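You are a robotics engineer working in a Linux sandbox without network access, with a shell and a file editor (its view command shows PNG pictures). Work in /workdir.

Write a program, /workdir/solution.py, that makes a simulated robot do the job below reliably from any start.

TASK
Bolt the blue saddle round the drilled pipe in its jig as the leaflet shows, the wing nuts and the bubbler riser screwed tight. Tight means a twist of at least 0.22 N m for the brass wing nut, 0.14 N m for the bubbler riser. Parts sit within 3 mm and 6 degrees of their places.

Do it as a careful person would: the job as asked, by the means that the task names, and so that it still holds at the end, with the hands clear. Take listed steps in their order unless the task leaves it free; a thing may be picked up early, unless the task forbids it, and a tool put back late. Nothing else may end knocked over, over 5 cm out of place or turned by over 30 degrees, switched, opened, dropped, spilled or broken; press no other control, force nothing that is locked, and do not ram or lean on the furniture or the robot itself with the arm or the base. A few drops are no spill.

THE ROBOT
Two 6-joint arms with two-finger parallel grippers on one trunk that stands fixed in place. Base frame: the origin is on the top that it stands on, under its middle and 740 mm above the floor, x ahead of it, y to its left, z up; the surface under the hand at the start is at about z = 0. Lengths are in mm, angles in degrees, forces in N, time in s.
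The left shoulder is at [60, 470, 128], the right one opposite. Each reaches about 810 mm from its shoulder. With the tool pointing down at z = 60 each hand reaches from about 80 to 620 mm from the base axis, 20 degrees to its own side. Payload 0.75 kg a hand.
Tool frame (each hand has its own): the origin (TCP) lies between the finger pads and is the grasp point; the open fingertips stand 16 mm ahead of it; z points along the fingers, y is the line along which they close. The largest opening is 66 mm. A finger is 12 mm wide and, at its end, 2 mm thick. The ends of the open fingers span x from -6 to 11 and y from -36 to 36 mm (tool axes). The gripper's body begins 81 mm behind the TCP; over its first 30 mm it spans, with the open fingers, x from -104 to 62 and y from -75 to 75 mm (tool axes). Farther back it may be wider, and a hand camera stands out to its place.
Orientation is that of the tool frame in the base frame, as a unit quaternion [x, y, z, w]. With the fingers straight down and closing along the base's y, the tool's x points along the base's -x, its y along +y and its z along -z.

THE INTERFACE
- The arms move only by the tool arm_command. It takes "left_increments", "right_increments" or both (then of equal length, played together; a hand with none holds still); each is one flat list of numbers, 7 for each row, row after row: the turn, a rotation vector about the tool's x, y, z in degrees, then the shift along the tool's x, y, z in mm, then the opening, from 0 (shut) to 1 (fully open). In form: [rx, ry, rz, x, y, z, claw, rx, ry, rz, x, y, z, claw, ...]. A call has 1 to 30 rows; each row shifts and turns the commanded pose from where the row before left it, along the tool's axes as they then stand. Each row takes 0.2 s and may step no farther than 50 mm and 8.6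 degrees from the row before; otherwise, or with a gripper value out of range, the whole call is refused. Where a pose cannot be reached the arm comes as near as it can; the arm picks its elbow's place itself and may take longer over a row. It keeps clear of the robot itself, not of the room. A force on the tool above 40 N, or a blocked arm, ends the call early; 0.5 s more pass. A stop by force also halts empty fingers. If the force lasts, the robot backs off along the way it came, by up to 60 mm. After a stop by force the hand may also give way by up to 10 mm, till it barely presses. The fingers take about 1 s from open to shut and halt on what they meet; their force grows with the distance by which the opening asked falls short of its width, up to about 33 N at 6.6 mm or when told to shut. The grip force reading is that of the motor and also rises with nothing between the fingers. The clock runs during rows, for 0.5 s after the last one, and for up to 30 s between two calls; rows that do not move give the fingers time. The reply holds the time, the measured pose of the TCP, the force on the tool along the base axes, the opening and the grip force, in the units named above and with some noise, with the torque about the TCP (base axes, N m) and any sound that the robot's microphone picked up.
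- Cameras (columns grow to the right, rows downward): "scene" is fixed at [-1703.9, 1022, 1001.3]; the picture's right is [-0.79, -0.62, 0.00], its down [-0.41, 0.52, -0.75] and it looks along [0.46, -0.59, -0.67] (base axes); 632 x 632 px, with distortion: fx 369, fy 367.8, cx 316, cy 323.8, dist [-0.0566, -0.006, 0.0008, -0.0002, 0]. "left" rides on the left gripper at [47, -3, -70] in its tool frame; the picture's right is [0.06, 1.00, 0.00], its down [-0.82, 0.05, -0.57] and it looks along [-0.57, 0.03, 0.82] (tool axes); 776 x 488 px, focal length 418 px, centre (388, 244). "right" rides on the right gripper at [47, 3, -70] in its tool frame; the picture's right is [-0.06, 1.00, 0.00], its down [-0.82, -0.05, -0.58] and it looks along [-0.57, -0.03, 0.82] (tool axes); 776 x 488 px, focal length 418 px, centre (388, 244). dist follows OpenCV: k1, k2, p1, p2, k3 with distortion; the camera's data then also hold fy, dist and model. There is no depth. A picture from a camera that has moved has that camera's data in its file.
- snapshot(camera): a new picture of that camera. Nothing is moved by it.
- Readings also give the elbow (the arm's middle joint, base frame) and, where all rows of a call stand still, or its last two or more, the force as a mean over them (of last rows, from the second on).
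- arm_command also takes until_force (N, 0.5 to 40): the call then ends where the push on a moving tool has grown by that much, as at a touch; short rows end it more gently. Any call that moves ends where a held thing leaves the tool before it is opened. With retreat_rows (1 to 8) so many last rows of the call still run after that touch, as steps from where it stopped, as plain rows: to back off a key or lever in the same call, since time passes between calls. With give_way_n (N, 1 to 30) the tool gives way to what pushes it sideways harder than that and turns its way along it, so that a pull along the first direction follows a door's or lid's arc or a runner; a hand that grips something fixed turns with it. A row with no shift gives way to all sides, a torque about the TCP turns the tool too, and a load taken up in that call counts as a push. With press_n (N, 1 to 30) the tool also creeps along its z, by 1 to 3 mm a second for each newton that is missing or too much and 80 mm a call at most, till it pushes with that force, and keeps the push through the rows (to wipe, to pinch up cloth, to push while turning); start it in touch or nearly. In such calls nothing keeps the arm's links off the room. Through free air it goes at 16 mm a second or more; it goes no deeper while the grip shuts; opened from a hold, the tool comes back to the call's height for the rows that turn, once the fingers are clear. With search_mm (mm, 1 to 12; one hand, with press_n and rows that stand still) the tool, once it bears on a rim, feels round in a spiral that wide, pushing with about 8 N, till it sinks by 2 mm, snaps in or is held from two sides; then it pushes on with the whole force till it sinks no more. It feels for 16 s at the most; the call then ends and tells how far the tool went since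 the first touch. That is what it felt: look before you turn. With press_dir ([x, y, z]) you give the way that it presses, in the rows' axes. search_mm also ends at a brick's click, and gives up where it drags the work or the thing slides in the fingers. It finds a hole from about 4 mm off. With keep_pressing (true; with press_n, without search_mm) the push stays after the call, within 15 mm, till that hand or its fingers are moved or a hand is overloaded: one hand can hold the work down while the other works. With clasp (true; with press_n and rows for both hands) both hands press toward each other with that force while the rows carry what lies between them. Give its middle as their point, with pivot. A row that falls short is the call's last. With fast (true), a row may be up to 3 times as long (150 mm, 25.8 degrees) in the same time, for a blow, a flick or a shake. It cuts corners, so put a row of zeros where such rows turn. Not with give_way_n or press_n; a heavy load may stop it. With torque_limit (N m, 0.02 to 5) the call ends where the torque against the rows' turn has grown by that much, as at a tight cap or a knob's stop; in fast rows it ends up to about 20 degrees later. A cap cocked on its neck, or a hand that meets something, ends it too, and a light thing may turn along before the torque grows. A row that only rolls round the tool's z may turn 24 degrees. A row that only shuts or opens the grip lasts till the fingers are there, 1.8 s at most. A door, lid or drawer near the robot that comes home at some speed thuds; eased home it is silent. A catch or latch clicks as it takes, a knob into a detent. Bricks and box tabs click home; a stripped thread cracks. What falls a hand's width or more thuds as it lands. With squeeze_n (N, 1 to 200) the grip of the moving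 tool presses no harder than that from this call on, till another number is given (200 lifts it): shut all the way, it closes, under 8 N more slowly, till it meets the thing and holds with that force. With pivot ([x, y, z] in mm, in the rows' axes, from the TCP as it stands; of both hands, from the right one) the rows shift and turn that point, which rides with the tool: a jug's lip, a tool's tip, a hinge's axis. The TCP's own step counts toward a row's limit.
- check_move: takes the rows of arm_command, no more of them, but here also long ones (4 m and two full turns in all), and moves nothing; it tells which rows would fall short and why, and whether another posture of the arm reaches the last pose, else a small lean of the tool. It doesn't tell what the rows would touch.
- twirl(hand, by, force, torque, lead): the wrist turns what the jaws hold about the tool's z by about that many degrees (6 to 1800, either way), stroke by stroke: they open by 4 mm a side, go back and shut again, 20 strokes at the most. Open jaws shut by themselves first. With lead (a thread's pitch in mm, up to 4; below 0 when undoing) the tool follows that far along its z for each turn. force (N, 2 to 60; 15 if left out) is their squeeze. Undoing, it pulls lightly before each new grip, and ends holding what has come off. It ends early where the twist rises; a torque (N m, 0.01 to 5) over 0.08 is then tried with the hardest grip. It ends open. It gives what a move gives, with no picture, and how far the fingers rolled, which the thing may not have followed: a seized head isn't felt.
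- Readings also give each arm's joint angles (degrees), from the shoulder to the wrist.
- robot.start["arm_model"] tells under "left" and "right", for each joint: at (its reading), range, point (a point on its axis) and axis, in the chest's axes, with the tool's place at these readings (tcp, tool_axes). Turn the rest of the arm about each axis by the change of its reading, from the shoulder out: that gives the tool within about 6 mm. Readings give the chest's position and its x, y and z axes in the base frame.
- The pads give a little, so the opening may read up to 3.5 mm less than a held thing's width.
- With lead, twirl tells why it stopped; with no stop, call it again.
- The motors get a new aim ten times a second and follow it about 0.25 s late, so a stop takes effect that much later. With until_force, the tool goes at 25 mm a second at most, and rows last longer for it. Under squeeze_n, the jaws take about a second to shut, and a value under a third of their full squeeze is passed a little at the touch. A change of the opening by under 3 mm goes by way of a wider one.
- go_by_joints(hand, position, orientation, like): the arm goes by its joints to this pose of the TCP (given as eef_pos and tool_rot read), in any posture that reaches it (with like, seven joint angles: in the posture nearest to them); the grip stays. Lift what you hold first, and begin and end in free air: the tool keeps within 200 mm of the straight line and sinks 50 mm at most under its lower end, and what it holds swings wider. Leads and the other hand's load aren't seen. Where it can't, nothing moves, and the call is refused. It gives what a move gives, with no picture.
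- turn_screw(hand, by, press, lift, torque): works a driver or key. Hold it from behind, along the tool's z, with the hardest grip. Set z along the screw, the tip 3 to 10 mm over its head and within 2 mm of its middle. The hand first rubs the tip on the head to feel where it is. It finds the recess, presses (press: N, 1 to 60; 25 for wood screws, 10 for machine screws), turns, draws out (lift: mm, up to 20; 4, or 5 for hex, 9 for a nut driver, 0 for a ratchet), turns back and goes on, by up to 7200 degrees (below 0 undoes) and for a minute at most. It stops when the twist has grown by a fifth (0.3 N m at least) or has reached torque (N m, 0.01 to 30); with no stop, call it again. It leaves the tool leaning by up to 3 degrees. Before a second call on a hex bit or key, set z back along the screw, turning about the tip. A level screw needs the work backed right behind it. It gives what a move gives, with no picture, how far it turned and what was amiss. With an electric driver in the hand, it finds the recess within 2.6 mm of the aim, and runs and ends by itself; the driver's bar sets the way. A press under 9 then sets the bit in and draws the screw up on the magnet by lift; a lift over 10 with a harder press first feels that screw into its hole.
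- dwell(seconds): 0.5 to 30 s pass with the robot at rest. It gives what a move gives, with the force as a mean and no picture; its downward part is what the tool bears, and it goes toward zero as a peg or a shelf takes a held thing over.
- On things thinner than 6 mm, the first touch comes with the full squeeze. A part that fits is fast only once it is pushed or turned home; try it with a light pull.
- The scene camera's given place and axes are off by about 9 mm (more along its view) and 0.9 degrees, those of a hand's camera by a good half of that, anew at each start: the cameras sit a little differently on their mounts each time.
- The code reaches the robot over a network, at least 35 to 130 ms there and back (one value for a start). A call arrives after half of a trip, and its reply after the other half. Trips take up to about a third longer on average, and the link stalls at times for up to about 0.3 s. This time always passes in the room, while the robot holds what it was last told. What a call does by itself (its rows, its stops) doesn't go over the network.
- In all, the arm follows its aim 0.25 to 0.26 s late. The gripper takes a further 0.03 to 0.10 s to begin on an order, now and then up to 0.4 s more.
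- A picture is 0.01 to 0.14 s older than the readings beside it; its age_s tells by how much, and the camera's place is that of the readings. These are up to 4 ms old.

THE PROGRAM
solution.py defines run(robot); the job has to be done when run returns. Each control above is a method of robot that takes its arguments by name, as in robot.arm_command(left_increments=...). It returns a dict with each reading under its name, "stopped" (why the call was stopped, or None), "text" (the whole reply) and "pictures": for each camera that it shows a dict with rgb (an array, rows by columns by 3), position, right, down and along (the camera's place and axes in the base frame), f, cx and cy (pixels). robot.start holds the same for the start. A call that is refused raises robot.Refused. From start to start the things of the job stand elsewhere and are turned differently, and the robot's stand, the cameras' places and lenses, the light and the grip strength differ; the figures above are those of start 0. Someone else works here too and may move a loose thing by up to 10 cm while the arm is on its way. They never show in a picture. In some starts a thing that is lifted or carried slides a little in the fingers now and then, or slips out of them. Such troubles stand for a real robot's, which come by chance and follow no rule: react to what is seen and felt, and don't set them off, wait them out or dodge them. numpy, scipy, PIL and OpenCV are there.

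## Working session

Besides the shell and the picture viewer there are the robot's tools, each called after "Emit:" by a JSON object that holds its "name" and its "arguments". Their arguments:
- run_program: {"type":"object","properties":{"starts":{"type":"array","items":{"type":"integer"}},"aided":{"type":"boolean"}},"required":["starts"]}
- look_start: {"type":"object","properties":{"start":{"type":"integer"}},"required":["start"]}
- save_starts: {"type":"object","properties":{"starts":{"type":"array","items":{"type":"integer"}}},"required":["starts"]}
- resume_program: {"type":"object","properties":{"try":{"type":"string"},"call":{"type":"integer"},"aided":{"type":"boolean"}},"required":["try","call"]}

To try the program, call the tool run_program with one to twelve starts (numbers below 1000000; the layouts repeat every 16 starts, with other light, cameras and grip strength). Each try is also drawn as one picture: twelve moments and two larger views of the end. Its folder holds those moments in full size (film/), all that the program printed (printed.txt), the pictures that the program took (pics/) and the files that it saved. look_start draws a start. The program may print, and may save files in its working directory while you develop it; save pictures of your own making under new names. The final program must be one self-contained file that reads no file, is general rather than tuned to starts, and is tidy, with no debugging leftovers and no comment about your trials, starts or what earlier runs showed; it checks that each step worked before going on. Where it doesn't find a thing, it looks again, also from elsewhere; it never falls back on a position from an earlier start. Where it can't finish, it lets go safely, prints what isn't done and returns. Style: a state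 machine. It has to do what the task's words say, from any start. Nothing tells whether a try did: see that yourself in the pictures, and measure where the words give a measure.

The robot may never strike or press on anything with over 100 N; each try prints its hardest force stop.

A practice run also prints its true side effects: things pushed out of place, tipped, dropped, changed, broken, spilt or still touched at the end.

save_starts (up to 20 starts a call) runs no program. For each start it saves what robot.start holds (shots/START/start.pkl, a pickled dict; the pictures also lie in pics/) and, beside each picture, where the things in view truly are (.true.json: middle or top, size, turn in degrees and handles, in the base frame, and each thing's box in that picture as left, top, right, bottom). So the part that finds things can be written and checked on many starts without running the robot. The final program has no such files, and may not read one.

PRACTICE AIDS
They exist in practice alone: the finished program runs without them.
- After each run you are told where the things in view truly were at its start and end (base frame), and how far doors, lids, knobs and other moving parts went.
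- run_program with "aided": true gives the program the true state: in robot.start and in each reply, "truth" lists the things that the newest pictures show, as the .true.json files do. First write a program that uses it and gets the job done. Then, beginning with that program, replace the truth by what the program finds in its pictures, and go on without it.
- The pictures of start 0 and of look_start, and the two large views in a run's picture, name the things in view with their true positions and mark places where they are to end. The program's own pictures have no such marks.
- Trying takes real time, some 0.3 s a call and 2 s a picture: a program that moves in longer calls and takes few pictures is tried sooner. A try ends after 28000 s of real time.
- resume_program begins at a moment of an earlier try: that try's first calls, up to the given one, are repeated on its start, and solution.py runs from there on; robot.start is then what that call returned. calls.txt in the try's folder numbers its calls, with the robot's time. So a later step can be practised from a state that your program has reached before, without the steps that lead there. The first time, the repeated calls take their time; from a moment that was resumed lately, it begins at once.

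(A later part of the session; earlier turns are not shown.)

```bash
cd /workdir && cat src/k_hand.py
```

```text
# ---------------------------------------------------------------- handling things

HOPS = [(0, 0), (0, 0), (0.8, 0), (-0.8, 0), (0, 0.8), (0, -0.8), (1.4, 0), (-1.4, 0)]
WRIST_END, WRIST_FRICTION = 160.0, 0.1


class Gone(Trouble):
    """A part is not where it was thought to be."""

    def __init__(self, thing, reason):
        super().__init__(f"the {thing.kind.name} {reason}")
        self.thing = thing


class Hand:
    """The arm with its eye, what it knows of the bench, and what it holds."""

    def __init__(self, robot):
        self.robot, self.arm = robot, Arm(robot)
        self.calibration = Calibration(self.arm)
        self.jig = Thing(JIG, pose(300, -200))
        self.things = [Thing(TURRET, pose(*SHOULDER[:2])), Thing(MAST, pose())]
        self.load = self.grip = self.hold = None
        self.tried = []

    def others(self, thing=None):
        return [other for other in self.things if other is not thing and other is not self.load]

    def lose(self, thing, reason):
        self.things.remove(thing)
        return Gone(thing, reason)

    # ---- moving and looking

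    def confirm(self, went=True):
        """After a move: the arm was not stopped, and the load is still between the fingers."""
        if self.load:
            self.load.pose = self.arm.tool @ self.hold
            if self.arm.opening < max(0.5 * self.grip.width - 1.5, 0.8):
                load, self.load = self.load, None
                raise self.lose(load, "is not in the hand")
        if not went:
            raise Trouble("the arm was stopped")

    def travel(self, goal, claw=None):
        arm = self.arm
        solids = hand_solids(round(max(claw or 0, arm.opening))) + ([self.load.mesh.box.moved(self.hold)] if self.load else [])
        self.confirm(arm.follow(route(arm, Space(self.others()), goal, solids), claw, fast=True))
        arm.resync(arm.command)
        self.confirm()

    def move(self, *goals, **how):
        self.confirm(self.arm.move(*goals, **how))

    def look(self):
        """A picture; where it shows the jig, it also keeps the calibration fresh."""
        picture = self.arm.look()
        self.confirm()
        if norm(picture.camera[:2, 3] - self.jig.pose[:2, 3]) < 170:
            screens = [t.body(picture) for t in self.things if t.kind and norm(t.middle - self.jig.pose[:3, 3]) < 220]
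            self.calibration.see_jig(picture, screens)
            self.move_jig()
        return picture

    def look_at(self, point, distance, count):
        """Pictures of a point from several sides."""
        azimuth = np.degrees(np.arctan2(*(point[:2] - SHOULDER[:2])[::-1]))
        space, pictures = Space(self.others()), []
        for spin in (0, 70, -70, 140, -140, 35, -35):
            tools = [pose(*point, rz=azimuth) @ pose(ry=-pitch) @ viewpoint((0, 0, 0), distance, spin)
                     for pitch in range(-10, 41, 10)]
            tool, cost = cheapest(tools, lambda t: awkwardness(self.arm, t, t), lambda t: space.crowding(t, FULL_OPENING))
            if len(pictures) < count and cost < 15 and self.arm.allows(tool, FULL_OPENING):
                with suppress(Barred):
                    self.travel(tool, FULL_OPENING)
                    pictures.append(self.look())
        return pictures

    def move_jig(self):
        """What is fitted goes with the jig."""
        self.jig.pose = self.calibration.jig
        for thing in self.things:
            if thing.seat is not None:
                thing.pose = self.jig.pose @ thing.seat

    # ---- taking and leaving

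    def pick(self, thing, grip):
        """Take a thing up. Where there is room, the fingers come wide open, so that it is well seen."""
        arm, space, pictures = self.arm, Space(self.others(thing)), []
        self.tried.append(thing.pose @ grip.tool)
        roomy = (all(space.crowding(thing.pose @ grip.tool @ pose(z=-back), claw) < 8 for back, claw in ((35, 66), (16, 55)))
                 and arm.allows(thing.pose @ grip.tool @ pose(z=-16), FULL_OPENING))
        self.travel(thing.pose @ grip.tool @ pose(z=-HOVER), FULL_OPENING if roomy else grip.opening)
        for back, claw in ((16, max(grip.opening, 45 * roomy)), (2, grip.opening)):
            pictures.append(self.look())
            lean = 1 if lean_of(thing.pose) < 1.5 else 4
            seen = refine(pictures, thing, (3, 3, 1, lean, lean, 8), self.others(thing), (8, 6, 4, 2.5, 1.5, 1, 1))
            print('  pick', back, roomy, round(seen.merit, 2), seen.last.round(2), gap(seen.pose, thing.pose))  #dbg
            if seen.merit < 0.35 or seen.last < 0.25:
                raise self.lose(thing, "is not where it was")
            thing.pose = seen.pose
            self.move(thing.pose @ grip.tool @ pose(z=-back), claw=claw, step=15)
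        arm.line_up(grip.pad, apply(thing.pose, grip.point), 0, 0.9 if thing.kind.small else 1.5, 0.8, 8)
        if grip.depth < 4 and space.gaps(pose(z=-2.4) @ thing.pose @ grip.tool, hand_solids(grip.width)[:2]).min() < 0.5:
            arm.sink(2, grip.pad)
        print('  settled', gap(arm.tool, thing.pose @ grip.tool))  #dbg
        arm.send([], 0, hold=2)
        print('  shut', arm.opening, arm.reply['right_finger_force'], gap(arm.tool, thing.pose @ grip.tool))  #dbg
        hold = inv(arm.tool) @ thing.pose @ grip.tool @ grip.hold
        overhung = self.jig.distance(thing.middle) < 5 and thing.middle[2] < POST_TOP - 5
        self.load, self.grip, self.hold = thing, grip, pose(y=-apply(hold, grip.point)[1]) @ hold
        self.confirm()
        self.move(arm.tool @ pose(z=-40) if overhung else pose(z=30) @ arm.tool, step=10)
        self.see_load(self.look(), (1.5, 0.3, 0.4, 1.5 + abs(grip.angles[3]) / 4, 3, 5))

    def see_load(self, picture, sigmas=(0.25, 0.2, 1.5, 1, 3, 3)):
        """Measure how the load sits between the fingers; it may have slid or swung."""
        kind, pad = self.load.kind, pose(*self.grip.pad)

        def fitted(hold, sigmas):
            return refine([picture], Thing(kind.mesh, picture.tool @ hold, kind), sigmas, (), (6, 4, 2.5, 1.5, 1, 1),
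                          picture.tool @ pad)

        seen, to_camera = fitted(self.hold, sigmas), inv(self.arm.mount)
        if seen.merit < 0.5:
            shifts = grid(about(9, 0.7), [0], about(9, 0.7)) @ to_camera[:3, :3].T
            ranking = []
            for angle in about(42, 6):
                swung = to_camera @ pad @ pose(ry=angle) @ inv(pad) @ self.hold
                outline = Outline(picture, kind.mesh, swung, spacing=6)
                slid, clarity = outline.search([swung], shifts, 4)
                ranking.append(((clarity - 0.2) * outline.weights.sum(), self.arm.mount @ slid))
            ranking.sort(key=lambda entry: -entry[0])
            other = max((fitted(hold, (1.5, 0.3, 1.5, 1.5, 4, 5)) for _, hold in ranking[:3]), key=lambda t: t.evidence)
            print('  slid?', round(seen.merit, 2), round(other.merit, 2), round(seen.evidence), round(other.evidence), gap(inv(picture.tool) @ other.pose, self.hold))  #dbg
            seen = other if other.merit > seen.merit + 0.08 and other.evidence > seen.evidence + 15 else seen
        print('  load', round(seen.merit, 2), self.arm.opening, gap(inv(picture.tool) @ seen.pose, self.hold))  #dbg
        if seen.merit > 0.35:
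            self.hold, self.load.pose = inv(picture.tool) @ seen.pose, seen.pose

    def let_go(self):
        """Open a little, draw back along the fingers, and open fully."""
        arm = self.arm
        self.load = None
        arm.send([], min(max(self.grip.width, arm.opening + 1) + 7, FULL_OPENING), hold=2)
        self.move(arm.tool @ pose(z=-25), step=8)
        self.move(raised(arm, arm.tool, 25), claw=FULL_OPENING, step=10, hold=1)

    def set_down(self, spot):
        """Leave the load on a free spot of the table, as nearly upright as the grip allows."""
        def goal():
            place = choose_rest(self.arm, Space(self.others()), self.load.kind, spot, self.grip, self.hold)[0]
            if place is None:
                raise Trouble(f"the {self.load.kind.name} can't be set down as it is held")
            print('  rest', six(place), lean_of(place))  #dbg
            return place

        place, before = goal(), self.hold
        self.travel(pose(z=25) @ place @ inv(self.hold))
        self.see_load(self.look())
        if norm(gap(self.hold, before)) > 5:
            place = goal()
            self.travel(pose(z=25) @ place @ inv(self.hold))
        self.move(pose(z=4) @ place @ inv(self.hold), step=8)
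        self.move(pose(z=-TOUCH) @ place @ inv(self.hold), step=2, learn=False)
        self.let_go()

    # ---- fitting a part

    def screens(self, part):
        """What may hide a fitted part. The outlet rocks, so it is not trusted to hide what lies on it."""
        return [t for t in self.things if t is not part and (t.kind is not OUTLETS or part.kind is BOLTS)]

    def measure(self, step, pictures, place=None, loosen=1.0):
        """The step's part, fitted to the pictures. Only its hole tells how the pipe is rolled and how far along it lies."""
        part, screens, play = step.part, self.screens(step.part), loosen * step.play
        place = part.pose if place is None else place
        rim = apply(place, circle(7, PIPE_RADIUS, 12))
        if part.kind is PIPES and max(shown(picture, rim, part, screens).mean() for picture in pictures) < 0.7:
            play = play * [0.01, 1, 1, 0.01, 1, 1]
        return refine(pictures, Thing(part.mesh, place, part.kind), play, screens, (8, 6, 4, 2.5, 1.5, 1, 1),
                      place @ pose(*part.kind.middle))

    def update(self, step, seen, least):
        """Take over a measurement of a fitted part if it is good enough, and tell whether it was."""
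        print('  seated', step.kind.name, round(seen.merit, 2), round(seen.support, 2), gap(seen.pose, step.part.pose), six(inv(self.jig.pose) @ seen.pose), truth(step.kind.name.split()[-1]))  #dbg
        if seen.merit > least:
            step.part.pose, step.part.seat = seen.pose, inv(self.jig.pose) @ seen.pose
        return seen.merit > least

    def inspect(self, step, picture):
        """Measure how the step's part sits; unless the picture shows that all is well, look from other sides too."""
        if self.update(step, self.measure(step, [picture]), 0.55) and step.sits_well():
            return
        part = step.part
        pictures = [picture, *self.look_at(part.middle, 170, 2)]
        place = turned_to_hole(pictures, part) if part.kind is PIPES else part.pose
        spins = range(0, 180, 15) if part.kind is NUTS else (0,)
        guesses = [pose(z=z) @ place @ pose(rz=spin) for z, spin in grid(np.linspace(0, step.entry - step.height, 4), spins)]
        anyhow = part.kind.small and identify(pictures, part.kind, part.middle, 6, part.kind.tumbled, self.screens(part), 8)
        guesses += [anyhow.pose] if anyhow else []
        if not self.update(step, max((self.measure(step, pictures, g, 3) for g in guesses), key=lambda t: t.merit), 0.3):
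            step.part = None
            raise self.lose(part, "is not in its place")

    def choose_place(self, step, grip, hold, space, most=3):
        """The pose at which a part that is held so is best let go, its height over the seat, and the cost.
        Where the fingers lack room, it is let go higher, by most at the most."""
        higher = max(step.release, 0) + np.arange(1, most + 1)
        for extra, release in enumerate([step.release, *higher[higher <= step.entry - 2]]):
            seat = pose(z=max(release, 0)) @ self.jig.pose @ step.aim()
            goals = step.kind.twins(seat)
            if step.pitch:
                goals = [tool @ hold for tool in helix(self.arm, seat, hold, np.arange(-WRIST_END, 0, 15), 0)]
            goal, cost = choose_goal(self.arm, space, goals, grip, hold,
                                     lambda goal: bool(step.pitch) * (self.arm.joints(goal @ inv(hold))[5] + WRIST_END) / 30)
            if goal is not None:
                break
        return goal, release, cost + 0.4 * extra ** 2

    def choose_seat(self, step):
        """The seat in the jig's frame, turned as suits the load, and the height at which the fingers must let go."""
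        goal, release, _ = self.choose_place(step, self.grip, self.hold, Space(self.others()), 6)
        if goal is None:
            raise Trouble(f"the {step.kind.name} can't be fitted as it is held")
        return pose(z=-max(release, 0)) @ inv(self.jig.pose) @ goal, release

    def over(self, seat, height):
        """The tool pose with the load at a height over a seat."""
        return pose(z=height) @ self.jig.pose @ seat @ inv(self.hold)

    def height_over(self, seat):
        return (self.arm.tool @ self.hold)[2, 3] - seat[2, 3]

    def approach(self, step):
        """Bring the load well over its seat, and see there how it is held and what it goes on. Returns as choose_seat."""
        self.travel(self.over(self.choose_seat(step)[0], step.entry + 30))
        picture = self.look()
        self.see_load(picture)
        if step.base:
            self.update(step.base, self.measure(step.base, [picture]), 0.45)
        seat, release = self.choose_seat(step)
        if norm(gap(self.over(seat, 0), self.arm.tool)[3:]) > 12:
            self.travel(self.over(seat, step.entry + 30))
        return seat, release

    def insert(self, step):
        """Feel the load in, trying a little to each side where it sticks. If it swings in the fingers, begin anew."""
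        gates, (seat, release) = step.gates, self.approach(step)
        for attempt, hop in enumerate(HOPS):
            ease = min(0.35 * attempt, 1.1) if step.pitch else 0
            while gates and self.pass_gate(seat, *gates[0], hop, release + ease):
                gates, hop = gates[1:], (0, 0)
            if not gates and (self.start_thread(step, self.load.pose) if step.pitch else self.lower_home(step, seat, release)):
                return
            if lean_of(self.load.pose) > 25:
                break
            if lean_of(self.load.pose) > 10 or not gates:
                self.move(raised(self.arm, self.arm.tool, step.entry + 10 - self.height_over(seat)), step=8)
                gates, (seat, release) = step.gates, self.approach(step)
        raise Trouble(f"the {step.kind.name} does not go in")

    def pass_gate(self, seat, entry, base, hop, release):
        """Centre the load just over a gate and lower it. Tells whether it went through."""
        arm = self.arm
        self.move(self.over(seat, entry + 5), step=8)
        self.see_load(self.look())
        if lean_of(self.load.pose) > 10:
            return False
        self.move(self.over(seat, entry + 2.5), step=8)
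        point, shift = self.hold[:3, 3], np.clip(base.mouth() - seat[:2, 3], -1.2, 1.2) if base else 0
        arm.line_up(point, apply(self.jig.pose, seat[:3, 3] + [*np.add(shift, hop), entry]), 2, 0.4)
        self.confirm()
        print('  gate', entry, hop, shift, 'jig', self.calibration.support, gap(arm.tool @ self.hold, self.jig.pose @ seat))  #dbg
        for depth in (3.5, 4.5):
            self.confirm(arm.sink(self.height_over(seat) - max(entry - depth, release), point))
            print('      at', gap(arm.tool @ self.hold, self.jig.pose @ seat), arm.reply['right_wrist_force'])  #dbg
            if self.height_over(seat) < max(entry - 2.5, release + 1.2):
                return True
        return False

    def lower_home(self, step, seat, release):
        """Lower the load the rest of the way. Tells whether it got there."""
        for level in np.arange(release + 4, self.height_over(seat) - 3, 6)[::-1]:
            self.move(self.over(seat, level), step=2, learn=False)
            print('      at', gap(self.arm.tool @ self.hold, self.jig.pose @ seat), self.arm.reply['right_wrist_force'])  #dbg
            if self.height_over(seat) > level + 5:
                return False
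        for _ in range(2):
            if self.height_over(seat) > max(release, 0) + 1.2:
                self.confirm(self.arm.sink(self.height_over(seat) - release, self.hold[:3, 3]))
                print('      at', gap(self.arm.tool @ self.hold, self.jig.pose @ seat), self.arm.reply['right_wrist_force'])  #dbg
        self.see_load(self.look())
        return self.height_over(seat) < max(release, 0) + 3 and lean_of(self.load.pose) < 8 + 2 * step.play[3]

    def pipe_roll(self, pipe, axes, view):
        """How far the pipe is rolled about the x of some axes: by its print, which may show only from one side,
        or else by where its hole was last seen."""
        for lean in (0, 25, -25):
            self.travel(axes @ pose(rx=lean) @ inv(axes) @ view, FULL_OPENING)
            picture = self.look()
            seen = refine([picture], Thing(PIPE, axes, PIPES), (1, 1, 0.5, 0.01, 0.5, 0.5), self.others(pipe), centre=axes)
            roll = roll_by_print(picture, seen.pose)
            if roll is not None:
                return roll
        hole = (inv(axes) @ pipe.pose)[:3, 2]
        return np.degrees(np.arctan2(-hole[1], hole[2]))

    def true_pipe(self, step, covered):
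        """If the pipe has rolled, or is too far along to be covered, put it right by its end. Tells whether it had to."""
        arm, pipe, space = self.arm, step.part, Space(self.others(step.part))
        axes = self.jig.pose @ step.seat
        grips = [Grip(Handle((x, 0, 0), 2 * PIPE_RADIUS, (4,)), 4, yaw) for x in (-57, 57) for yaw in ALONG]
        grip = cheapest(grips, lambda g: arm.strain(axes @ g.tool) + space.crowding(axes @ g.tool, g.opening))[0]
        if not grip:
            raise Trouble("the pipe's ends can't be reached")
        tool, along = axes @ grip.tool, pipe.seat[1, 3]
        roll = self.pipe_roll(pipe, axes, viewpoint(apply(axes, grip.point), 150, yaw_of(tool @ DOWN)))
        shift = 0.0 if covered or abs(along) < 1.5 else -along
        print('  roll', roll, along, truth('pipe'))  #dbg
        if abs(roll) < 3.5 and not shift:
            return False
        self.travel(tool @ pose(z=-HOVER))
        self.move(tool, claw=grip.opening, step=12)
        arm.send([], 0, hold=2)
        before = inv(axes) @ arm.tool
        self.move(axes @ pose(shift, rx=-roll) @ before, swing=2, learn=False)
        along += (inv(axes) @ arm.tool @ inv(before))[0, 3]
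        print('  along', along)  #dbg
        self.grip = grip
        self.let_go()
        pipe.seat = pose(y=along, rz=yaw_of(pipe.seat) - yaw_of(step.seat)) @ step.seat
        return True

    # ---- threads

    def turned_freely(self, went):
        """After a turn with a torque limit: nothing but that torque has stopped it. Tells whether it went all the way."""
        self.confirm(went or "torque" in str(self.arm.reply["stopped"]))
        return went

    def drive(self, step, axis, height, torque, fast=False):
        """Turn a gripped part inward, until the wrist is at its end or the torque is met."""
        start = self.arm.q[5]
        wrists = steps_to(start, WRIST_END, 24 if fast else 8.2)
        poses = helix(self.arm, axis, self.hold, wrists, height - step.pitch * (wrists - start) / 360)
        went = self.arm.follow(poses, learn=False, torque_limit=torque, fast=fast)
        print('    drive', went, round(height, 1), round(self.arm.q[5], 1), self.arm.reply['right_wrist_torque'], self.arm.reply['right_wrist_force'], gap(self.arm.tool @ self.hold, axis)[:3], self.arm.opening, truth(step.kind.name))  #dbg
        return self.turned_freely(went)

    def start_thread(self, step, place):
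        """Grip the part anew as it stands on its thread, press it on and give it a turn. If it binds, turn it back."""
        arm, axis = self.arm, self.jig.pose @ step.aim()
        self.grip = Grip(step.handle, step.handle.depths[0])
        self.hold, before = self.grip.hold, arm.q[5]
        wrist = arm.joints(frame(axis[:3, 3], pose(rz=yaw_of(place))) @ self.grip.tool)[5]
        wrist = before + wrap(wrist - before, step.kind.period or 1)
        arm.send([], self.grip.width + 5, hold=1)
        self.move(helix(arm, axis, self.hold, [wrist], step.release)[0], step=3, swing=4)
        self.confirm(arm.send([], 0, hold=1))
        print('    regrip', arm.opening, gap(arm.tool @ self.hold, axis), truth(step.kind.name))  #dbg
        if self.drive(step, axis, step.release - 3.5, 0.15):
            return True
        wrists = steps_to(arm.q[5], -WRIST_END - 5, 16)
        self.confirm(arm.follow(helix(arm, axis, self.hold, wrists, np.linspace(0, 2, len(wrists)) + step.release),
                                learn=False, fast=True))
        return False

    def twist_home(self, step, axis, hold):
        """Turn on by small steps until the wrist bears well over the twist that is asked, or more than that twist
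        for so long that the fingers must be slipping. Tells whether it did; it gives up if the fingers come off."""
        arm, twists = self.arm, []
        start = frame([*axis[:2, 3], (arm.tool @ hold)[2, 3]], axis)
        for command in arm.swivel(apply(hold, step.handle.point), axis[:3, 3], np.arange(arm.q[5] + 4, WRIST_END + 10, 4)):
            self.confirm(arm.send([command], hold=2))
            twists.append(arm.reply["right_wrist_torque"][2] - WRIST_FRICTION)
            print('    twist', round(arm.q[5], 1), arm.reply['right_wrist_torque'], arm.opening, arm.reply['right_finger_force'], gap(arm.tool @ hold, axis)[:3], truth(step.kind.name))  #dbg
            if twists[-1] > 1.5 * step.twist + 0.04 or len(twists) >= 12 and np.mean(twists[-12:]) > step.twist:
                return True
            if twists[-1] < max(twists) - 0.28 or norm(gap(arm.tool @ hold, start)[:3]) > 4.5:
                break
        return False

    def wind_nut(self, step):
        """Push a wing nut round by some half turns, with the fingers as a fork between its wings.
        Tells how far it turned and whether its twist was met."""
        arm, nut = self.arm, step.part
        fork, gap_width, play, lift, end = inv(pose(z=14) @ DOWN @ pose(-3, 0, -FINGERTIP)), 16, 43, 13.5, 125

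        def over(wrists, heights):
            return helix(arm, self.jig.pose @ step.aim(), fork, wrists, heights)

        def between_wings():
            return wrap(arm.joints(pose(*nut.pose[:3, 3], rz=yaw_of(nut.pose)) @ inv(fork))[5] + 75, 180) - 75

        expected = step.height
        self.travel(over([between_wings()], expected + 24)[0], 34)
        self.inspect(step, self.look())
        start = between_wings()
        self.move(over([start], step.height + lift + 2)[0], claw=gap_width, hold=1)
        if step.height > max(expected + 2, step.release - 1.5):
            self.start_thread(step, nut.pose)
            nut.seat = inv(self.jig.pose) @ arm.tool @ self.hold
            self.let_go()
            raise Trouble("the wing nut had not taken its thread")
        height, way_in, turned = max(min(step.height, expected + 0.5), 0), [], 0
        for _ in range(int(np.clip(round(2 * height / step.pitch), 2, 5))):
            self.confirm(arm.follow(way_in + over(start, height + np.array([5, 0])), learn=False, fast=True))
            if (arm.tool @ fork)[2, 3] > step.seat[2, 3] + height + 4:
                raise Trouble("the fingers did not get between the wings")
            axis, fast = self.jig.pose @ step.aim(), bool(height > 2)
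            print('    entered', round(height, 1), gap(arm.tool @ fork, axis)[:3])  #dbg
            commands = arm.swivel(apply(fork, step.handle.point), axis[:3, 3], steps_to(arm.q[5], end, 24 if fast else 8.2))
            free = self.turned_freely(arm.send(commands, torque_limit=step.twist, fast=fast))
            print('    swivel', free, round(arm.q[5], 1), arm.reply['right_wrist_torque'], arm.reply['right_wrist_force'], gap(arm.tool @ fork, axis)[:3], arm.opening, truth(step.kind.name))  #dbg
            firm = not free and self.twist_home(step, axis, fork)
            wrist, astray = arm.q[5], norm(gap(arm.tool @ fork, axis)[:2]) > 3.5
            turned += wrist - play - start
            height -= step.pitch * (wrist - play - start) / 360
            nut.seat = inv(self.jig.pose) @ over([wrist - play], height)[0] @ fork
            self.move_jig()
            way_out = over(wrist - np.array([20, 30, 35, 35]), height + np.array([0, 7, lift, lift]))
            if not free or astray:
                arm.send(arm.swivel(apply(fork, step.handle.point), axis[:3, 3], [wrist - 20]), gap_width + 3)
                break
            start = wrist - play - 180
            way_in = way_out + over([*steps_to(wrist - 35, start, 24), start], height + lift)
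        self.confirm(arm.follow(way_out + [pose(z=12) @ way_out[-1]], learn=False, fast=True))
        return turned, firm

    def wind_riser(self, step):
        """Screw the riser in by its head, gripping it anew for each turn.
        Tells how far the hand turned until the twist rose, and whether the twist was met."""
        arm, grip = self.arm, Grip(step.handle, step.handle.depths[0])
        self.hold = hold = grip.hold

        def over(wrists, heights):
            return helix(arm, self.jig.pose @ step.aim(), hold, wrists, heights)

        self.travel(over([-WRIST_END], step.height + HOVER)[0], FULL_OPENING)
        self.inspect(step, self.look())
        height, turned = step.height, 0
        self.move(over([-WRIST_END], height)[0], claw=grip.opening, step=12)
        for _ in range(int(np.clip(round(height / step.pitch) + 2, 2, 4))):
            arm.send([], 0, hold=1)
            axis = self.jig.pose @ step.aim()
            free = self.drive(step, axis, height - 1, step.twist, fast=bool(height > 6))
            turned += arm.q[5] + WRIST_END
            height -= step.pitch * (arm.q[5] + WRIST_END) / 360
            firm = not free and self.twist_home(step, axis, hold)
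            step.part.seat[2, 3] = step.seat[2, 3] + height
            arm.send([], grip.opening, hold=1)
            if firm:
                break
            self.confirm(arm.follow(over(steps_to(arm.q[5], -WRIST_END, 24), height), learn=False, fast=True))
        self.move_jig()
        self.move(pose(z=HOVER) @ arm.tool, step=12)
        arm.resync()
        return turned, firm
```

```bash
cd /workdir && cat src/h_kinds.py src/j_room.py
```

```text
# ---------------------------------------------------------------- kinds of things

PALE, STEEL, BLACK, WOOD = (0.0, 0.0, 0.085), (0.04, -0.06, 0.1), (-0.04, -0.02, 0.08), (0.15, -0.3, 0.12)
BRASS, ORANGE, GREEN, BLUE = (0.1, -0.58, 0.2), (0.65, -0.42, 0.24), (-0.52, -0.45, 0.19), (-0.4, 0.48, 0.25)
UP = np.array([0.0, 0.0, 1.0])


class Grip:
    """The pads close on a handle of a part; the fingertips reach past its middle by depth.

    tool is the hand's pose in the part's frame as it comes, and hold the part's pose in the hand's frame afterwards:
    a part that is taken askew comes square between the pads.
    """

    def __init__(self, handle, depth, yaw=0, tilt=0, roll=0, skew=0):
        self.handle, self.point, self.width = handle, handle.point, handle.width
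        self.depth, self.angles = depth, (yaw, tilt, roll, skew)
        self.cost = handle.cost + 1.5 * handle.depths.index(depth) + abs(skew) / 5
        self.straight = np.hypot(tilt, roll) < 35 and not handle.cost
        self.pad = np.array([PAD_X, 0, FINGERTIP - depth])
        self.opening = min(self.width + (12 if handle.cost < 4 else 8), FULL_OPENING)
        outer, inner = pose(*self.point, rz=yaw) @ pose(rx=roll), pose(ry=tilt) @ DOWN @ pose(*-self.pad)
        self.tool, self.hold = outer @ pose(rx=skew) @ inner, inv(outer @ inner)


class Handle:
    """A place where a part can be gripped. With no yaws it is round."""

    def __init__(self, point, width, depths, yaws=None, rolls=(0,), tilts=range(-48, 49, 12), skews=(0,), cost=0.0):
        self.point, self.width, self.depths = np.array(point, float), width, depths
        self.yaws, self.rolls, self.tilts, self.skews, self.cost = yaws, rolls, tilts, skews, cost

    def grips(self, place, topples):
        """The grips from above, with the part at a place."""
        upright, level = lean_of(place) < 10, np.degrees(np.arctan2(place[2, 1], place[2, 0]))
        yaws = self.yaws or np.arange(0, 360, 15) + (0 if upright else level)
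        tilts = range(-180, 180, 6) if topples and not upright else self.tilts
        angles = grid(yaws, tilts, self.rolls, self.skews)
        turns = Rotation.from_euler("ZXY", np.c_[angles[:, 0], angles[:, 2] + angles[:, 3], angles[:, 1]], degrees=True)
        return [Grip(self, depth, *row) for row in angles[turns.apply(UP) @ place[2, :3] > 0.5] for depth in self.depths]


class Kind:
    """How to know a thing: its shape, its hues by height, the turn after which it looks the same,
    the radius of the blob that it makes, and the heights at which it may stand."""

    def __init__(self, name, mesh, hues, period, radius, heights=(0.0,), handles=(), topples=True):
        self.name, self.mesh, self.hues, self.period, self.radius = name, mesh, hues, period, radius
        self.heights, self.handles, self.topples = heights, handles, topples
        self.middle = (mesh.points.min(0) + mesh.points.max(0)) / 2
        self.size = norm(mesh.points - self.middle).max()
        self.small = self.size < 30

    def resembles(self, other):
        return any(norm(np.subtract(a, b)[:2]) < 0.15 for a in self.hues.values() for b in other.hues.values())

    def yaws(self, period):
        count = max(int(np.ceil(np.radians(period) * self.size / 5)), 1)
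        return np.arange(count) * period / count

    def twins(self, place):
        """The poses in which it looks the same."""
        return [place @ pose(rz=yaw) for yaw in range(0, 360, self.period or 15)]

    def alike(self, a, b):
        """Whether it looks much the same in two poses, apart from their x and y."""
        spin = wrap(yaw_of(inv(a) @ b), self.period or 1)
        return angle_between(a[:3, 2], b[:3, 2]) < 15 and abs(spin) < 15 and abs(a[2, 3] - b[2, 3]) < 6

    @cached_property
    def faces(self):
        """The normals of its hull, each divided by that face's distance from the centre of weight."""
        normals, offsets = np.split(self.mesh.hull, [3], 1)
        return normals / -(offsets + normals @ self.mesh.cloud.mean(0)[:, None])

    def settled(self, ups):
        """For each direction of it that points up as it is let go on the table, the one that does in the end."""
        for _ in range(12):
            ups = -unit(self.faces[(ups @ self.faces.T).argmin(1)])
        return ups

    def grounded(self, attitude):
        """Its pose on the table, with its middle over the origin."""
        return frame([*-attitude[:2, :3] @ self.middle, -(self.mesh.points @ attitude[2, :3]).min()], attitude)

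    @cached_property
    def upright(self):
        """Its poses when it stands as it should."""
        return [pose(z=z, rz=yaw) for z in self.heights for yaw in self.yaws(self.period)]

    @cached_property
    def fallen(self):
        """Its poses when it lies in some other way."""
        rests, twins = [UP], np.array(self.twins(np.eye(4)))[:, :3, :3]
        for up in self.settled(unit(grid(*[about(1, 0.25) + 0.01] * 3))) if self.topples else ():
            if angle_between((twins @ up)[:, None], np.array(rests)).min() > 14:
                rests.append(up)
        return [pose(rz=yaw) @ self.grounded(pose(0, 0, 0, *swing_to(up, UP)))
                for up in rests[1:] for yaw in self.yaws(360 if up[2] > -0.999 else self.period)]

    @cached_property
    def tumbled(self):
        """Its poses about its middle when it leans on something."""
        leans = range(0, 181 if self.topples else 91, 18)
        tips = [tip for lean in leans for tip in circle(lean, 0, 1 + int(20 * np.sin(np.radians(lean))))]
        return [pose(0, 0, 0, *tip) @ pose(rz=spin) @ pose(*-self.middle)
                for tip in tips for spin in range(0, self.period or 1, 30)]


ACROSS, ALONG = (-90, 90), (0, 180)
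BOLTS = Kind("bolt", BOLT, {8: PALE}, 60, 7, handles=[
    Handle((0, 0, 24), 8, (7,)), Handle((0, 0, 20), 8, (3.5, 2, 0.5), cost=2),
    Handle((0, 0, 12), 8, (3.5, 2), cost=5), Handle((0, 0, 2.6), 14, (4, 2), cost=6)])
LOWERS = Kind("lower saddle half", LOWER, {15: BLUE}, 180, 45, handles=[
    Handle((0, 0, 3.5), 48, (2,), ACROSS), Handle((0, 0, 0.5), 23.5, (2, 0), ALONG, cost=1),
    *(Handle((0, y, 17), 48, (6, 1), ACROSS, cost=4) for y in (-42, -21, 21, 42)),
    *(Handle((x, 0, 3.4), 6.8, (6,), ALONG, ACROSS, cost=1) for x in (-17, 17)),
    *(Handle((x, y, 17.4), 4.6, (6,), ALONG, ACROSS, cost=8) for x in (-17, 17) for y in (-32, 32))])
PIPES = Kind("pipe", PIPE, {25: PALE}, 180, 90, (PIPE_RADIUS, 25.0), topples=False, handles=[
    Handle((x, 0, 0), 2 * PIPE_RADIUS, (4.5,), ALONG, range(-180, 180, 12), cost=abs(x) / 3) for x in (0, -20, 20, -42, 42)])
GROMMETS = Kind("grommet", GROMMET, {13: ORANGE}, 0, 9, (0.0, 8.0), handles=[
    Handle((0, 0, 17.5), 14, (4.5, 2.5, 0.5)), Handle((0, 0, 3.5), 11, (2.5, 0.5), cost=3),
    Handle((0, 0, 9.6), 22, (4, 1.5), cost=7), Handle((0, 0, 10.6), 21.2, (2,), range(0, 360, 30), ACROSS, cost=9)])
OUTLETS = Kind("saddle outlet", OUTLET, {12: BLUE}, 180, 45, handles=[
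    Handle((0, 0, 37), 29, (8,), ALONG), Handle((0, 0, 37), 29, (8, 4), cost=1),
    *(Handle((0, y, 4), 48, (6, 1), ACROSS, cost=6) for y in (-42, -21, 21, 42)),
    *(Handle((x, y, 2.3), 4.6, (6,), ALONG, ACROSS, cost=8) for x in (-17, 17) for y in (-32, 32))])
WASHERS = Kind("washer", WASHER, {1: STEEL, 17: STEEL}, 0, 9, (0.0, 16.0), topples=False, handles=[
    Handle((0, 0, 0.9), 20, (5.5, 3.5, 2, 0.5, -0.7), tilts=(0, 12, 24, 36))])
NUTS = Kind("wing nut", NUT, {10: BRASS}, 180, 9, handles=[
    Handle((0, 0, 6), 14.5, (3, 0.5), ALONG, skews=(0, -12, 12, -24, 24)), Handle((0, 0, 19), 34.5, (4, 2, 0), ACROSS, cost=2),
    Handle((0, 0, 6), 14.5, (3, 0.5), (-165, -150, -30, -15, 15, 30, 150, 165), cost=4),
    Handle((0, 0, 6.3), 12.7, (0.5, -2), ALONG, ACROSS, skews=(0, -15, 15), cost=9),
    Handle((0, 0, -0.5), 16.3, (3, 1), (-120, -90, -60, 60, 90, 120), cost=9),
    *(Handle((x, 0, 19), 8.5, (3, 1), ACROSS, cost=12) for x in (-13, 13))])
RISERS = Kind("bubbler riser", RISER, {15: BLACK, 78: GREEN}, 0, 12, handles=[
    Handle((0, 0, 72), 26.3, (8, 5)), *(Handle((0, 0, z), 21, (7, 4), cost=4) for z in (48, 20))])
RACKS = Kind("washer board", RACK, {8: WOOD}, 360, 70, topples=False)
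CRADLES = Kind("pipe rest", CRADLE, {10: WOOD}, 180, 90, topples=False)


class Thing:
    """Something on the bench. A part that is fitted also has a seat: its pose in the jig's frame."""

    def __init__(self, mesh, place, kind=None, merit=1.0):
        self.mesh, self.pose, self.kind, self.merit = mesh, place, kind, merit
        self.seat = None

    @property
    def middle(self):
        return apply(self.pose, self.kind.middle)

    def distance(self, points):
        """How far points lie outside its box."""
        planes = self.mesh.box.planes
        return (apply(inv(self.pose), points) @ planes[:, :3].T + planes[:, 3]).max(-1)

    def pierces(self, other):
        """Whether it would have to stand inside another thing."""
        points = apply(inv(self.pose) @ other.pose, other.mesh.cloud)
        points = points[norm(points - self.kind.middle) < self.kind.size]
        return bool(((points @ self.mesh.hull[:, :3].T + self.mesh.hull[:, 3]).max(1) < -3.5).any())

    def body(self, picture):
        return self.mesh, picture.view @ self.pose

    def grips(self):
        return [grip for handle in self.kind.handles for grip in handle.grips(self.pose, self.kind.topples)]

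    def pinches(self):
        """Makeshift grips on whatever of it stands out toward the hand, for a part that lies in a tight spot."""
        grips, tips = [], [tip for lean in (0, 18, 34, 50) for tip in circle(lean, 0, 1 + lean // 3)]
        for tip, spin, reach in product(tips, range(0, 360, 20), (5, 9)):
            axes = self.pose[:3, :3].T @ turn(tip) @ turn([0, 0, spin])
            points = self.mesh.cloud @ axes
            end = points[:, 2].max() - reach
            points = points[points[:, 2] > end]
            aside = np.abs(points[:, 0] - points[:, 0].mean())
            across, core = points[aside < 6, 1], points[(aside < 4) & (points[:, 2] > end + 2)]
            if len(core):
                left, right = core[core[:, 1] < across.min() + 0.8], core[core[:, 1] > across.max() - 0.8]
                pairs = [(a, b) for a in left for b in right if angle_between(b - a, [0, 1, 0]) < 20]
                if pairs and 2 < np.ptp(across) < 50:
                    point = np.mean(pairs, (0, 1))
                    point[1], depth = (across.min() + across.max()) / 2, point[2] - end
                    yaw, roll, tilt = Rotation.from_matrix(axes).as_euler("ZXY", degrees=True)
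                    grips.append(Grip(Handle(axes @ point, np.ptp(across), (depth,), cost=30 - reach), depth, yaw, tilt, roll))
        return grips


# ---------------------------------------------------------------- the leaflet's steps

class Step:
    """A part and its seat in the jig's frame.

    On its way down the part passes gates: heights over its seat at which it must be centred, on the seat or on the
    part of an earlier step. It is let go at the height release, and then has some play along and about its axes.
    A part with a thread has its pitch, the twist that makes it tight, and the handle by which it is turned.
    """

    def __init__(self, kind, seat, gates, release, play, pitch=0.0, twist=0.0, handle=None):
        self.kind, self.seat, self.gates, self.release, self.play = kind, seat, gates, release, np.array(play)
        self.entry, self.base = gates[0]
        self.pitch, self.twist, self.handle = pitch, twist, handle
        self.part, self.tight, self.passes, self.turned = None, False, 0, 0.0

    @property
    def height(self):
        return self.part.seat[2, 3] - self.seat[2, 3]

    @property
    def done(self):
        return bool(self.part) and (self.tight or not self.twist)

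    def mouth(self):
        """Where its part, as it truly sits, takes the next one: at its top, or at the grommet's flange."""
        return apply(self.part.seat, (9.6 if self.kind is GROMMETS else self.kind.mesh.points[:, 2].max()) * UP)[:2]

    def aim(self):
        """The seat, centred on the part that it is entered on."""
        return frame([*self.base.mouth(), self.seat[2, 3]], self.seat) if self.base else self.seat

    def sits_well(self):
        """Whether its part is in its place. The pipe may have rolled, since it can be turned back where it lies."""
        seat = self.part.seat
        centred = self.kind is not GROMMETS or norm(self.mouth() - self.base.mouth()) < 1.6
        return (centred and norm(seat[:2, 3] - self.aim()[:2, 3]) < 3.5 and self.height < max(self.release, 0) + 3
                and lean_of(seat) < (35 if self.kind is PIPES else 4 + 2 * self.play[3]))


def leaflet_steps():
    sides = (POST_X, -POST_X)
    bolts = [Step(BOLTS, pose(x, 0, POST_TOP - 5), [(5, None)], -2, (0.7, 0.7, 0.3, 1.5, 1.5, 10)) for x in sides]
    lower = Step(LOWERS, pose(z=25.5, rz=90), [(25.6, None)], -1, (1, 1, 1, 1.5, 1.5, 1.5))
    pipe = Step(PIPES, pose(z=47.6, rz=90), [(20, None)], 2, (1, 0.5, 0.7, 4, 0.5, 0.5))
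    grommet = Step(GROMMETS, pose(z=55.8), [(8.5, pipe), (2.5, pipe)], 0.5, (1, 1, 1, 5, 5, 1))
    outlet = Step(OUTLETS, pose(z=49.3, rz=90), [(16.9, None), (7, grommet)], 0.7, (1, 1, 1, 3, 1, 1))
    washers = [Step(WASHERS, pose(x, 0, 54.4), [(11.8, bolt)], 4, (0.7, 0.7, 2, 5, 5, 1)) for x, bolt in zip(sides, bolts)]
    nuts = [Step(NUTS, pose(x, 0, 56.2), [(10, bolt)], 7, (0.7, 0.7, 1.5, 1.5, 1.5, 12), 1.25, 0.22,
                 Handle((0, 0, 10), 14.5, (3,))) for x, bolt in zip(sides, bolts)]
    riser = Step(RISERS, pose(z=82.6), [(10.8, outlet)], 6, (1, 1, 1.5, 1.5, 1.5, 1), 1.81, 0.14, RISERS.handles[0])
    return [*bolts, lower, pipe, grommet, outlet, *washers, *nuts, riser]
# ---------------------------------------------------------------- keeping clear of things

CRUISE, HOVER, TOUCH = 100.0, 50.0, 1.5


class Space:
    """The room that some things and the table leave free. The table may be touched."""

    def __init__(self, things):
        self.points = np.concatenate([apply(thing.pose, thing.mesh.cloud) for thing in things]).astype(np.float32).T.copy()

    def gaps(self, tool, solids):
        """For each solid that rides with the tool, its distance from the nearest thing or the table, 20 at most."""
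        view, out = inv(tool).astype(np.float32), []
        points = view[:3, :3] @ self.points + view[:3, 3:]
        points = points.compress((np.abs(points[:2]) < 150).all(0), 1)
        for solid in solids:
            near = points.compress(((points > solid.bounds[0] - 20) & (points < solid.bounds[1] + 20)).all(0), 1)
            out.append(min((solid.planes[:, :3] @ near + solid.planes[:, 3:]).max(0).min(initial=20),
                           (solid.rings @ tool[2, :3]).min() + tool[2, 3] + TOUCH))
        return np.array(out)

    def crowding(self, tool, opening):
        """A cost that grows as the hand nears things. The blades of the fingers may come closest."""
        gaps = self.gaps(tool, hand_solids(opening))
        blades, rest = gaps[:2].min(), gaps[2:].min()
        if blades < 0.3 or rest < 5:
            return np.inf
        return (max(4 - blades, 0) / 2) ** 2 + (max(18 - rest, 0) / 6) ** 2


def raised(arm, tool, height):
    """The pose lifted by height, and drawn in as far as the arm's reach then demands."""
    inward = unit(SHOULDER[:2] - tool[:2, 3])
    for drawn in np.arange(0, 200, 10) if height > 0 else ():
        lifted = pose(*drawn * inward, height) @ tool
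        if arm.strain(lifted) < 4:
            return lifted
    return tool


def aside(arm, tool, azimuth):
    """The pose swung about the shoulder until it lies no farther toward the mast than an azimuth."""
    excess = arm.joints(tool)[0] - azimuth
    return pose(*SHOULDER, rz=-excess) @ pose(*-SHOULDER) @ tool if excess > 0 else tool


def route(arm, space, goal, solids):
    """The lowest way to a pose that passes well clear of all things. By the mast, the hand may have to turn aside."""
    start = arm.tool
    corners = np.concatenate([solid.rings.reshape(-1, 3) for solid in solids])
    floor = CRUISE if norm(goal[:2, 3] - start[:2, 3]) > 60 else 0
    best = (-np.inf, None)
    for level, azimuth in grid(np.arange(floor, 290, 20), (180, 72)):
        first, last = (raised(arm, t, level - apply(t, corners)[:, 2].min()) for t in (start, goal))
        stops = first, aside(arm, first, azimuth), aside(arm, last, azimuth), last
        across = [t for a, b in zip(stops, stops[1:]) if a is not b for t in (*arm.arc(a, b, 42, 7.5), b)]
        least = min(space.gaps(t, solids).min() for t in [first, *across])
        if least > best[0] + 0.5:
            best = least, arm.path(start, first, 30, 7.5) + across + arm.path(last, goal, 25, 7.5)
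        if least > 18:
            break
    if best[0] < 3:
        raise Barred("there is no free way")
    return best[1]


def helix(arm, axis, hold, wrists, heights):
    """Tool poses that keep a held part on an upright axis, for some angles of the wrist and heights of the part."""
    zero = arm.joints(axis @ inv(hold))[5]
    return [axis @ pose(z=z, rz=zero - wrist) @ inv(hold) for wrist, z in np.broadcast(wrists, heights)]


# ---------------------------------------------------------------- choosing grips

def awkwardness(arm, tool, back):
    """How badly a pose suits the arm, and the pose from which it is approached."""
    lean = lean_of(tool @ DOWN)
    return arm.strain(tool) + 0.5 * arm.strain(back) + (lean / 22) ** 2 if lean < 65 else np.inf


def choose_grip(arm, space, thing, grips, leaving, tried):
    """The grip, if any, that best suits the place where a thing is and the cost of leaving it elsewhere.
    Poses of the hand that have been tried before are shunned."""
    itself = Space([thing])

    def reach(grip):
        tool = thing.pose @ grip.tool
        repeats = sum(norm(gap(tool, other)) < 20 for other in tried if norm(tool[:3, 3] - other[:3, 3]) < 12)
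        return grip.cost + awkwardness(arm, tool, tool @ pose(z=-HOVER)) + 5 * repeats ** 2

    def room(grip):
        tool = thing.pose @ grip.tool
        return np.inf if itself.gaps(tool, hand_solids(grip.width + 3)).min() < 0.2 else space.crowding(tool, grip.opening)

    def way(grip):
        return sum(space.crowding(thing.pose @ grip.tool @ pose(z=-back), grip.opening) for back in (20, HOVER))

    def key(grip):
        yaw, tilt, roll, _ = grip.angles
        return grip.handle, grip.depth, yaw % (thing.kind.period or 15), tilt, roll

    def allowed(grip):
        return 0 if all(arm.allows(thing.pose @ grip.tool @ pose(z=-back), grip.opening) for back in (0, HOVER)) else np.inf

    alike = {key(grip): grip for grip in grips}
    leave = cache(lambda k: leaving(alike[k]))
    grip, cost = cheapest(grips, reach, room, way, lambda grip: leave(key(grip)), allowed)
    print('  grip', thing.kind.name, round(cost, 1), grip and (grip.point, grip.pad, grip.angles))  #dbg
    return grip


def choose_goal(arm, space, goals, grip, hold, penalty=lambda goal: 0):
    """Of some poses for a held part, the one at which the hand best lets go, and its cost."""
    return cheapest(goals, penalty, lambda goal: awkwardness(arm, goal @ inv(hold), pose(z=HOVER) @ goal @ inv(hold)),
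                    lambda goal: space.crowding(pose(z=0.5) @ goal @ inv(hold), grip.width + 6))


LEANS = np.array([pose(rx=roll) @ pose(ry=tilt) @ DOWN for roll, tilt in grid(about(48, 12), about(60, 6))])


def choose_rest(arm, space, kind, spot, grip, hold):
    """The pose at which to let go of a part over the table so that it settles most nearly upright, and its cost.
    Where the fingertips reach past it, it has to drop a little. If it has to lie, its top should point at the arm."""
    attitudes = LEANS @ hold
    ups = attitudes[:, 2, :3]
    rests = kind.settled(ups)
    falls = angle_between(ups, rests)
    bottom = (ups @ kind.mesh.points.T).min(1)
    under = [bottom - (ups @ apply(inv(hold), solid.rings.reshape(-1, 3)).T).min(1) for solid in hand_solids(grip.width + 6)]
    drops = np.maximum(np.max(under[:2], 0) - TOUCH, 0)
    costs = angle_between(rests, UP) / 3 + (falls / 10) ** 2 + (angle_between(LEANS[:, :3, 2], -UP) / 22) ** 2 + drops
    clear = np.max(under[2:], 0) < drops - 4
    sure = angle_between(kind.settled(unit(ups + 0.4 * (ups - rests))), rests) < 10
    penalties, goals = {}, []
    for i in sorted(np.flatnonzero(clear), key=lambda i: costs[i] + 100 * ~sure[i])[:3]:
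        place = kind.grounded(attitudes[i] @ pose(0, 0, 0, *unit(swing_to(rests[i], ups[i])) * min(falls[i], 3)))
        for yaw in range(0, 360, 45):
            goals.append(pose(*spot + 1.1 * drops[i] * UP, rz=yaw) @ place)
            outward = goals[-1][:2, 2] @ unit(spot[:2] - SHOULDER[:2])
            penalties[id(goals[-1])] = costs[i] + 100 * ~sure[i] + 3 * (1 + outward)
    return choose_goal(arm, space, goals, grip, hold, lambda goal: penalties[id(goal)])
```

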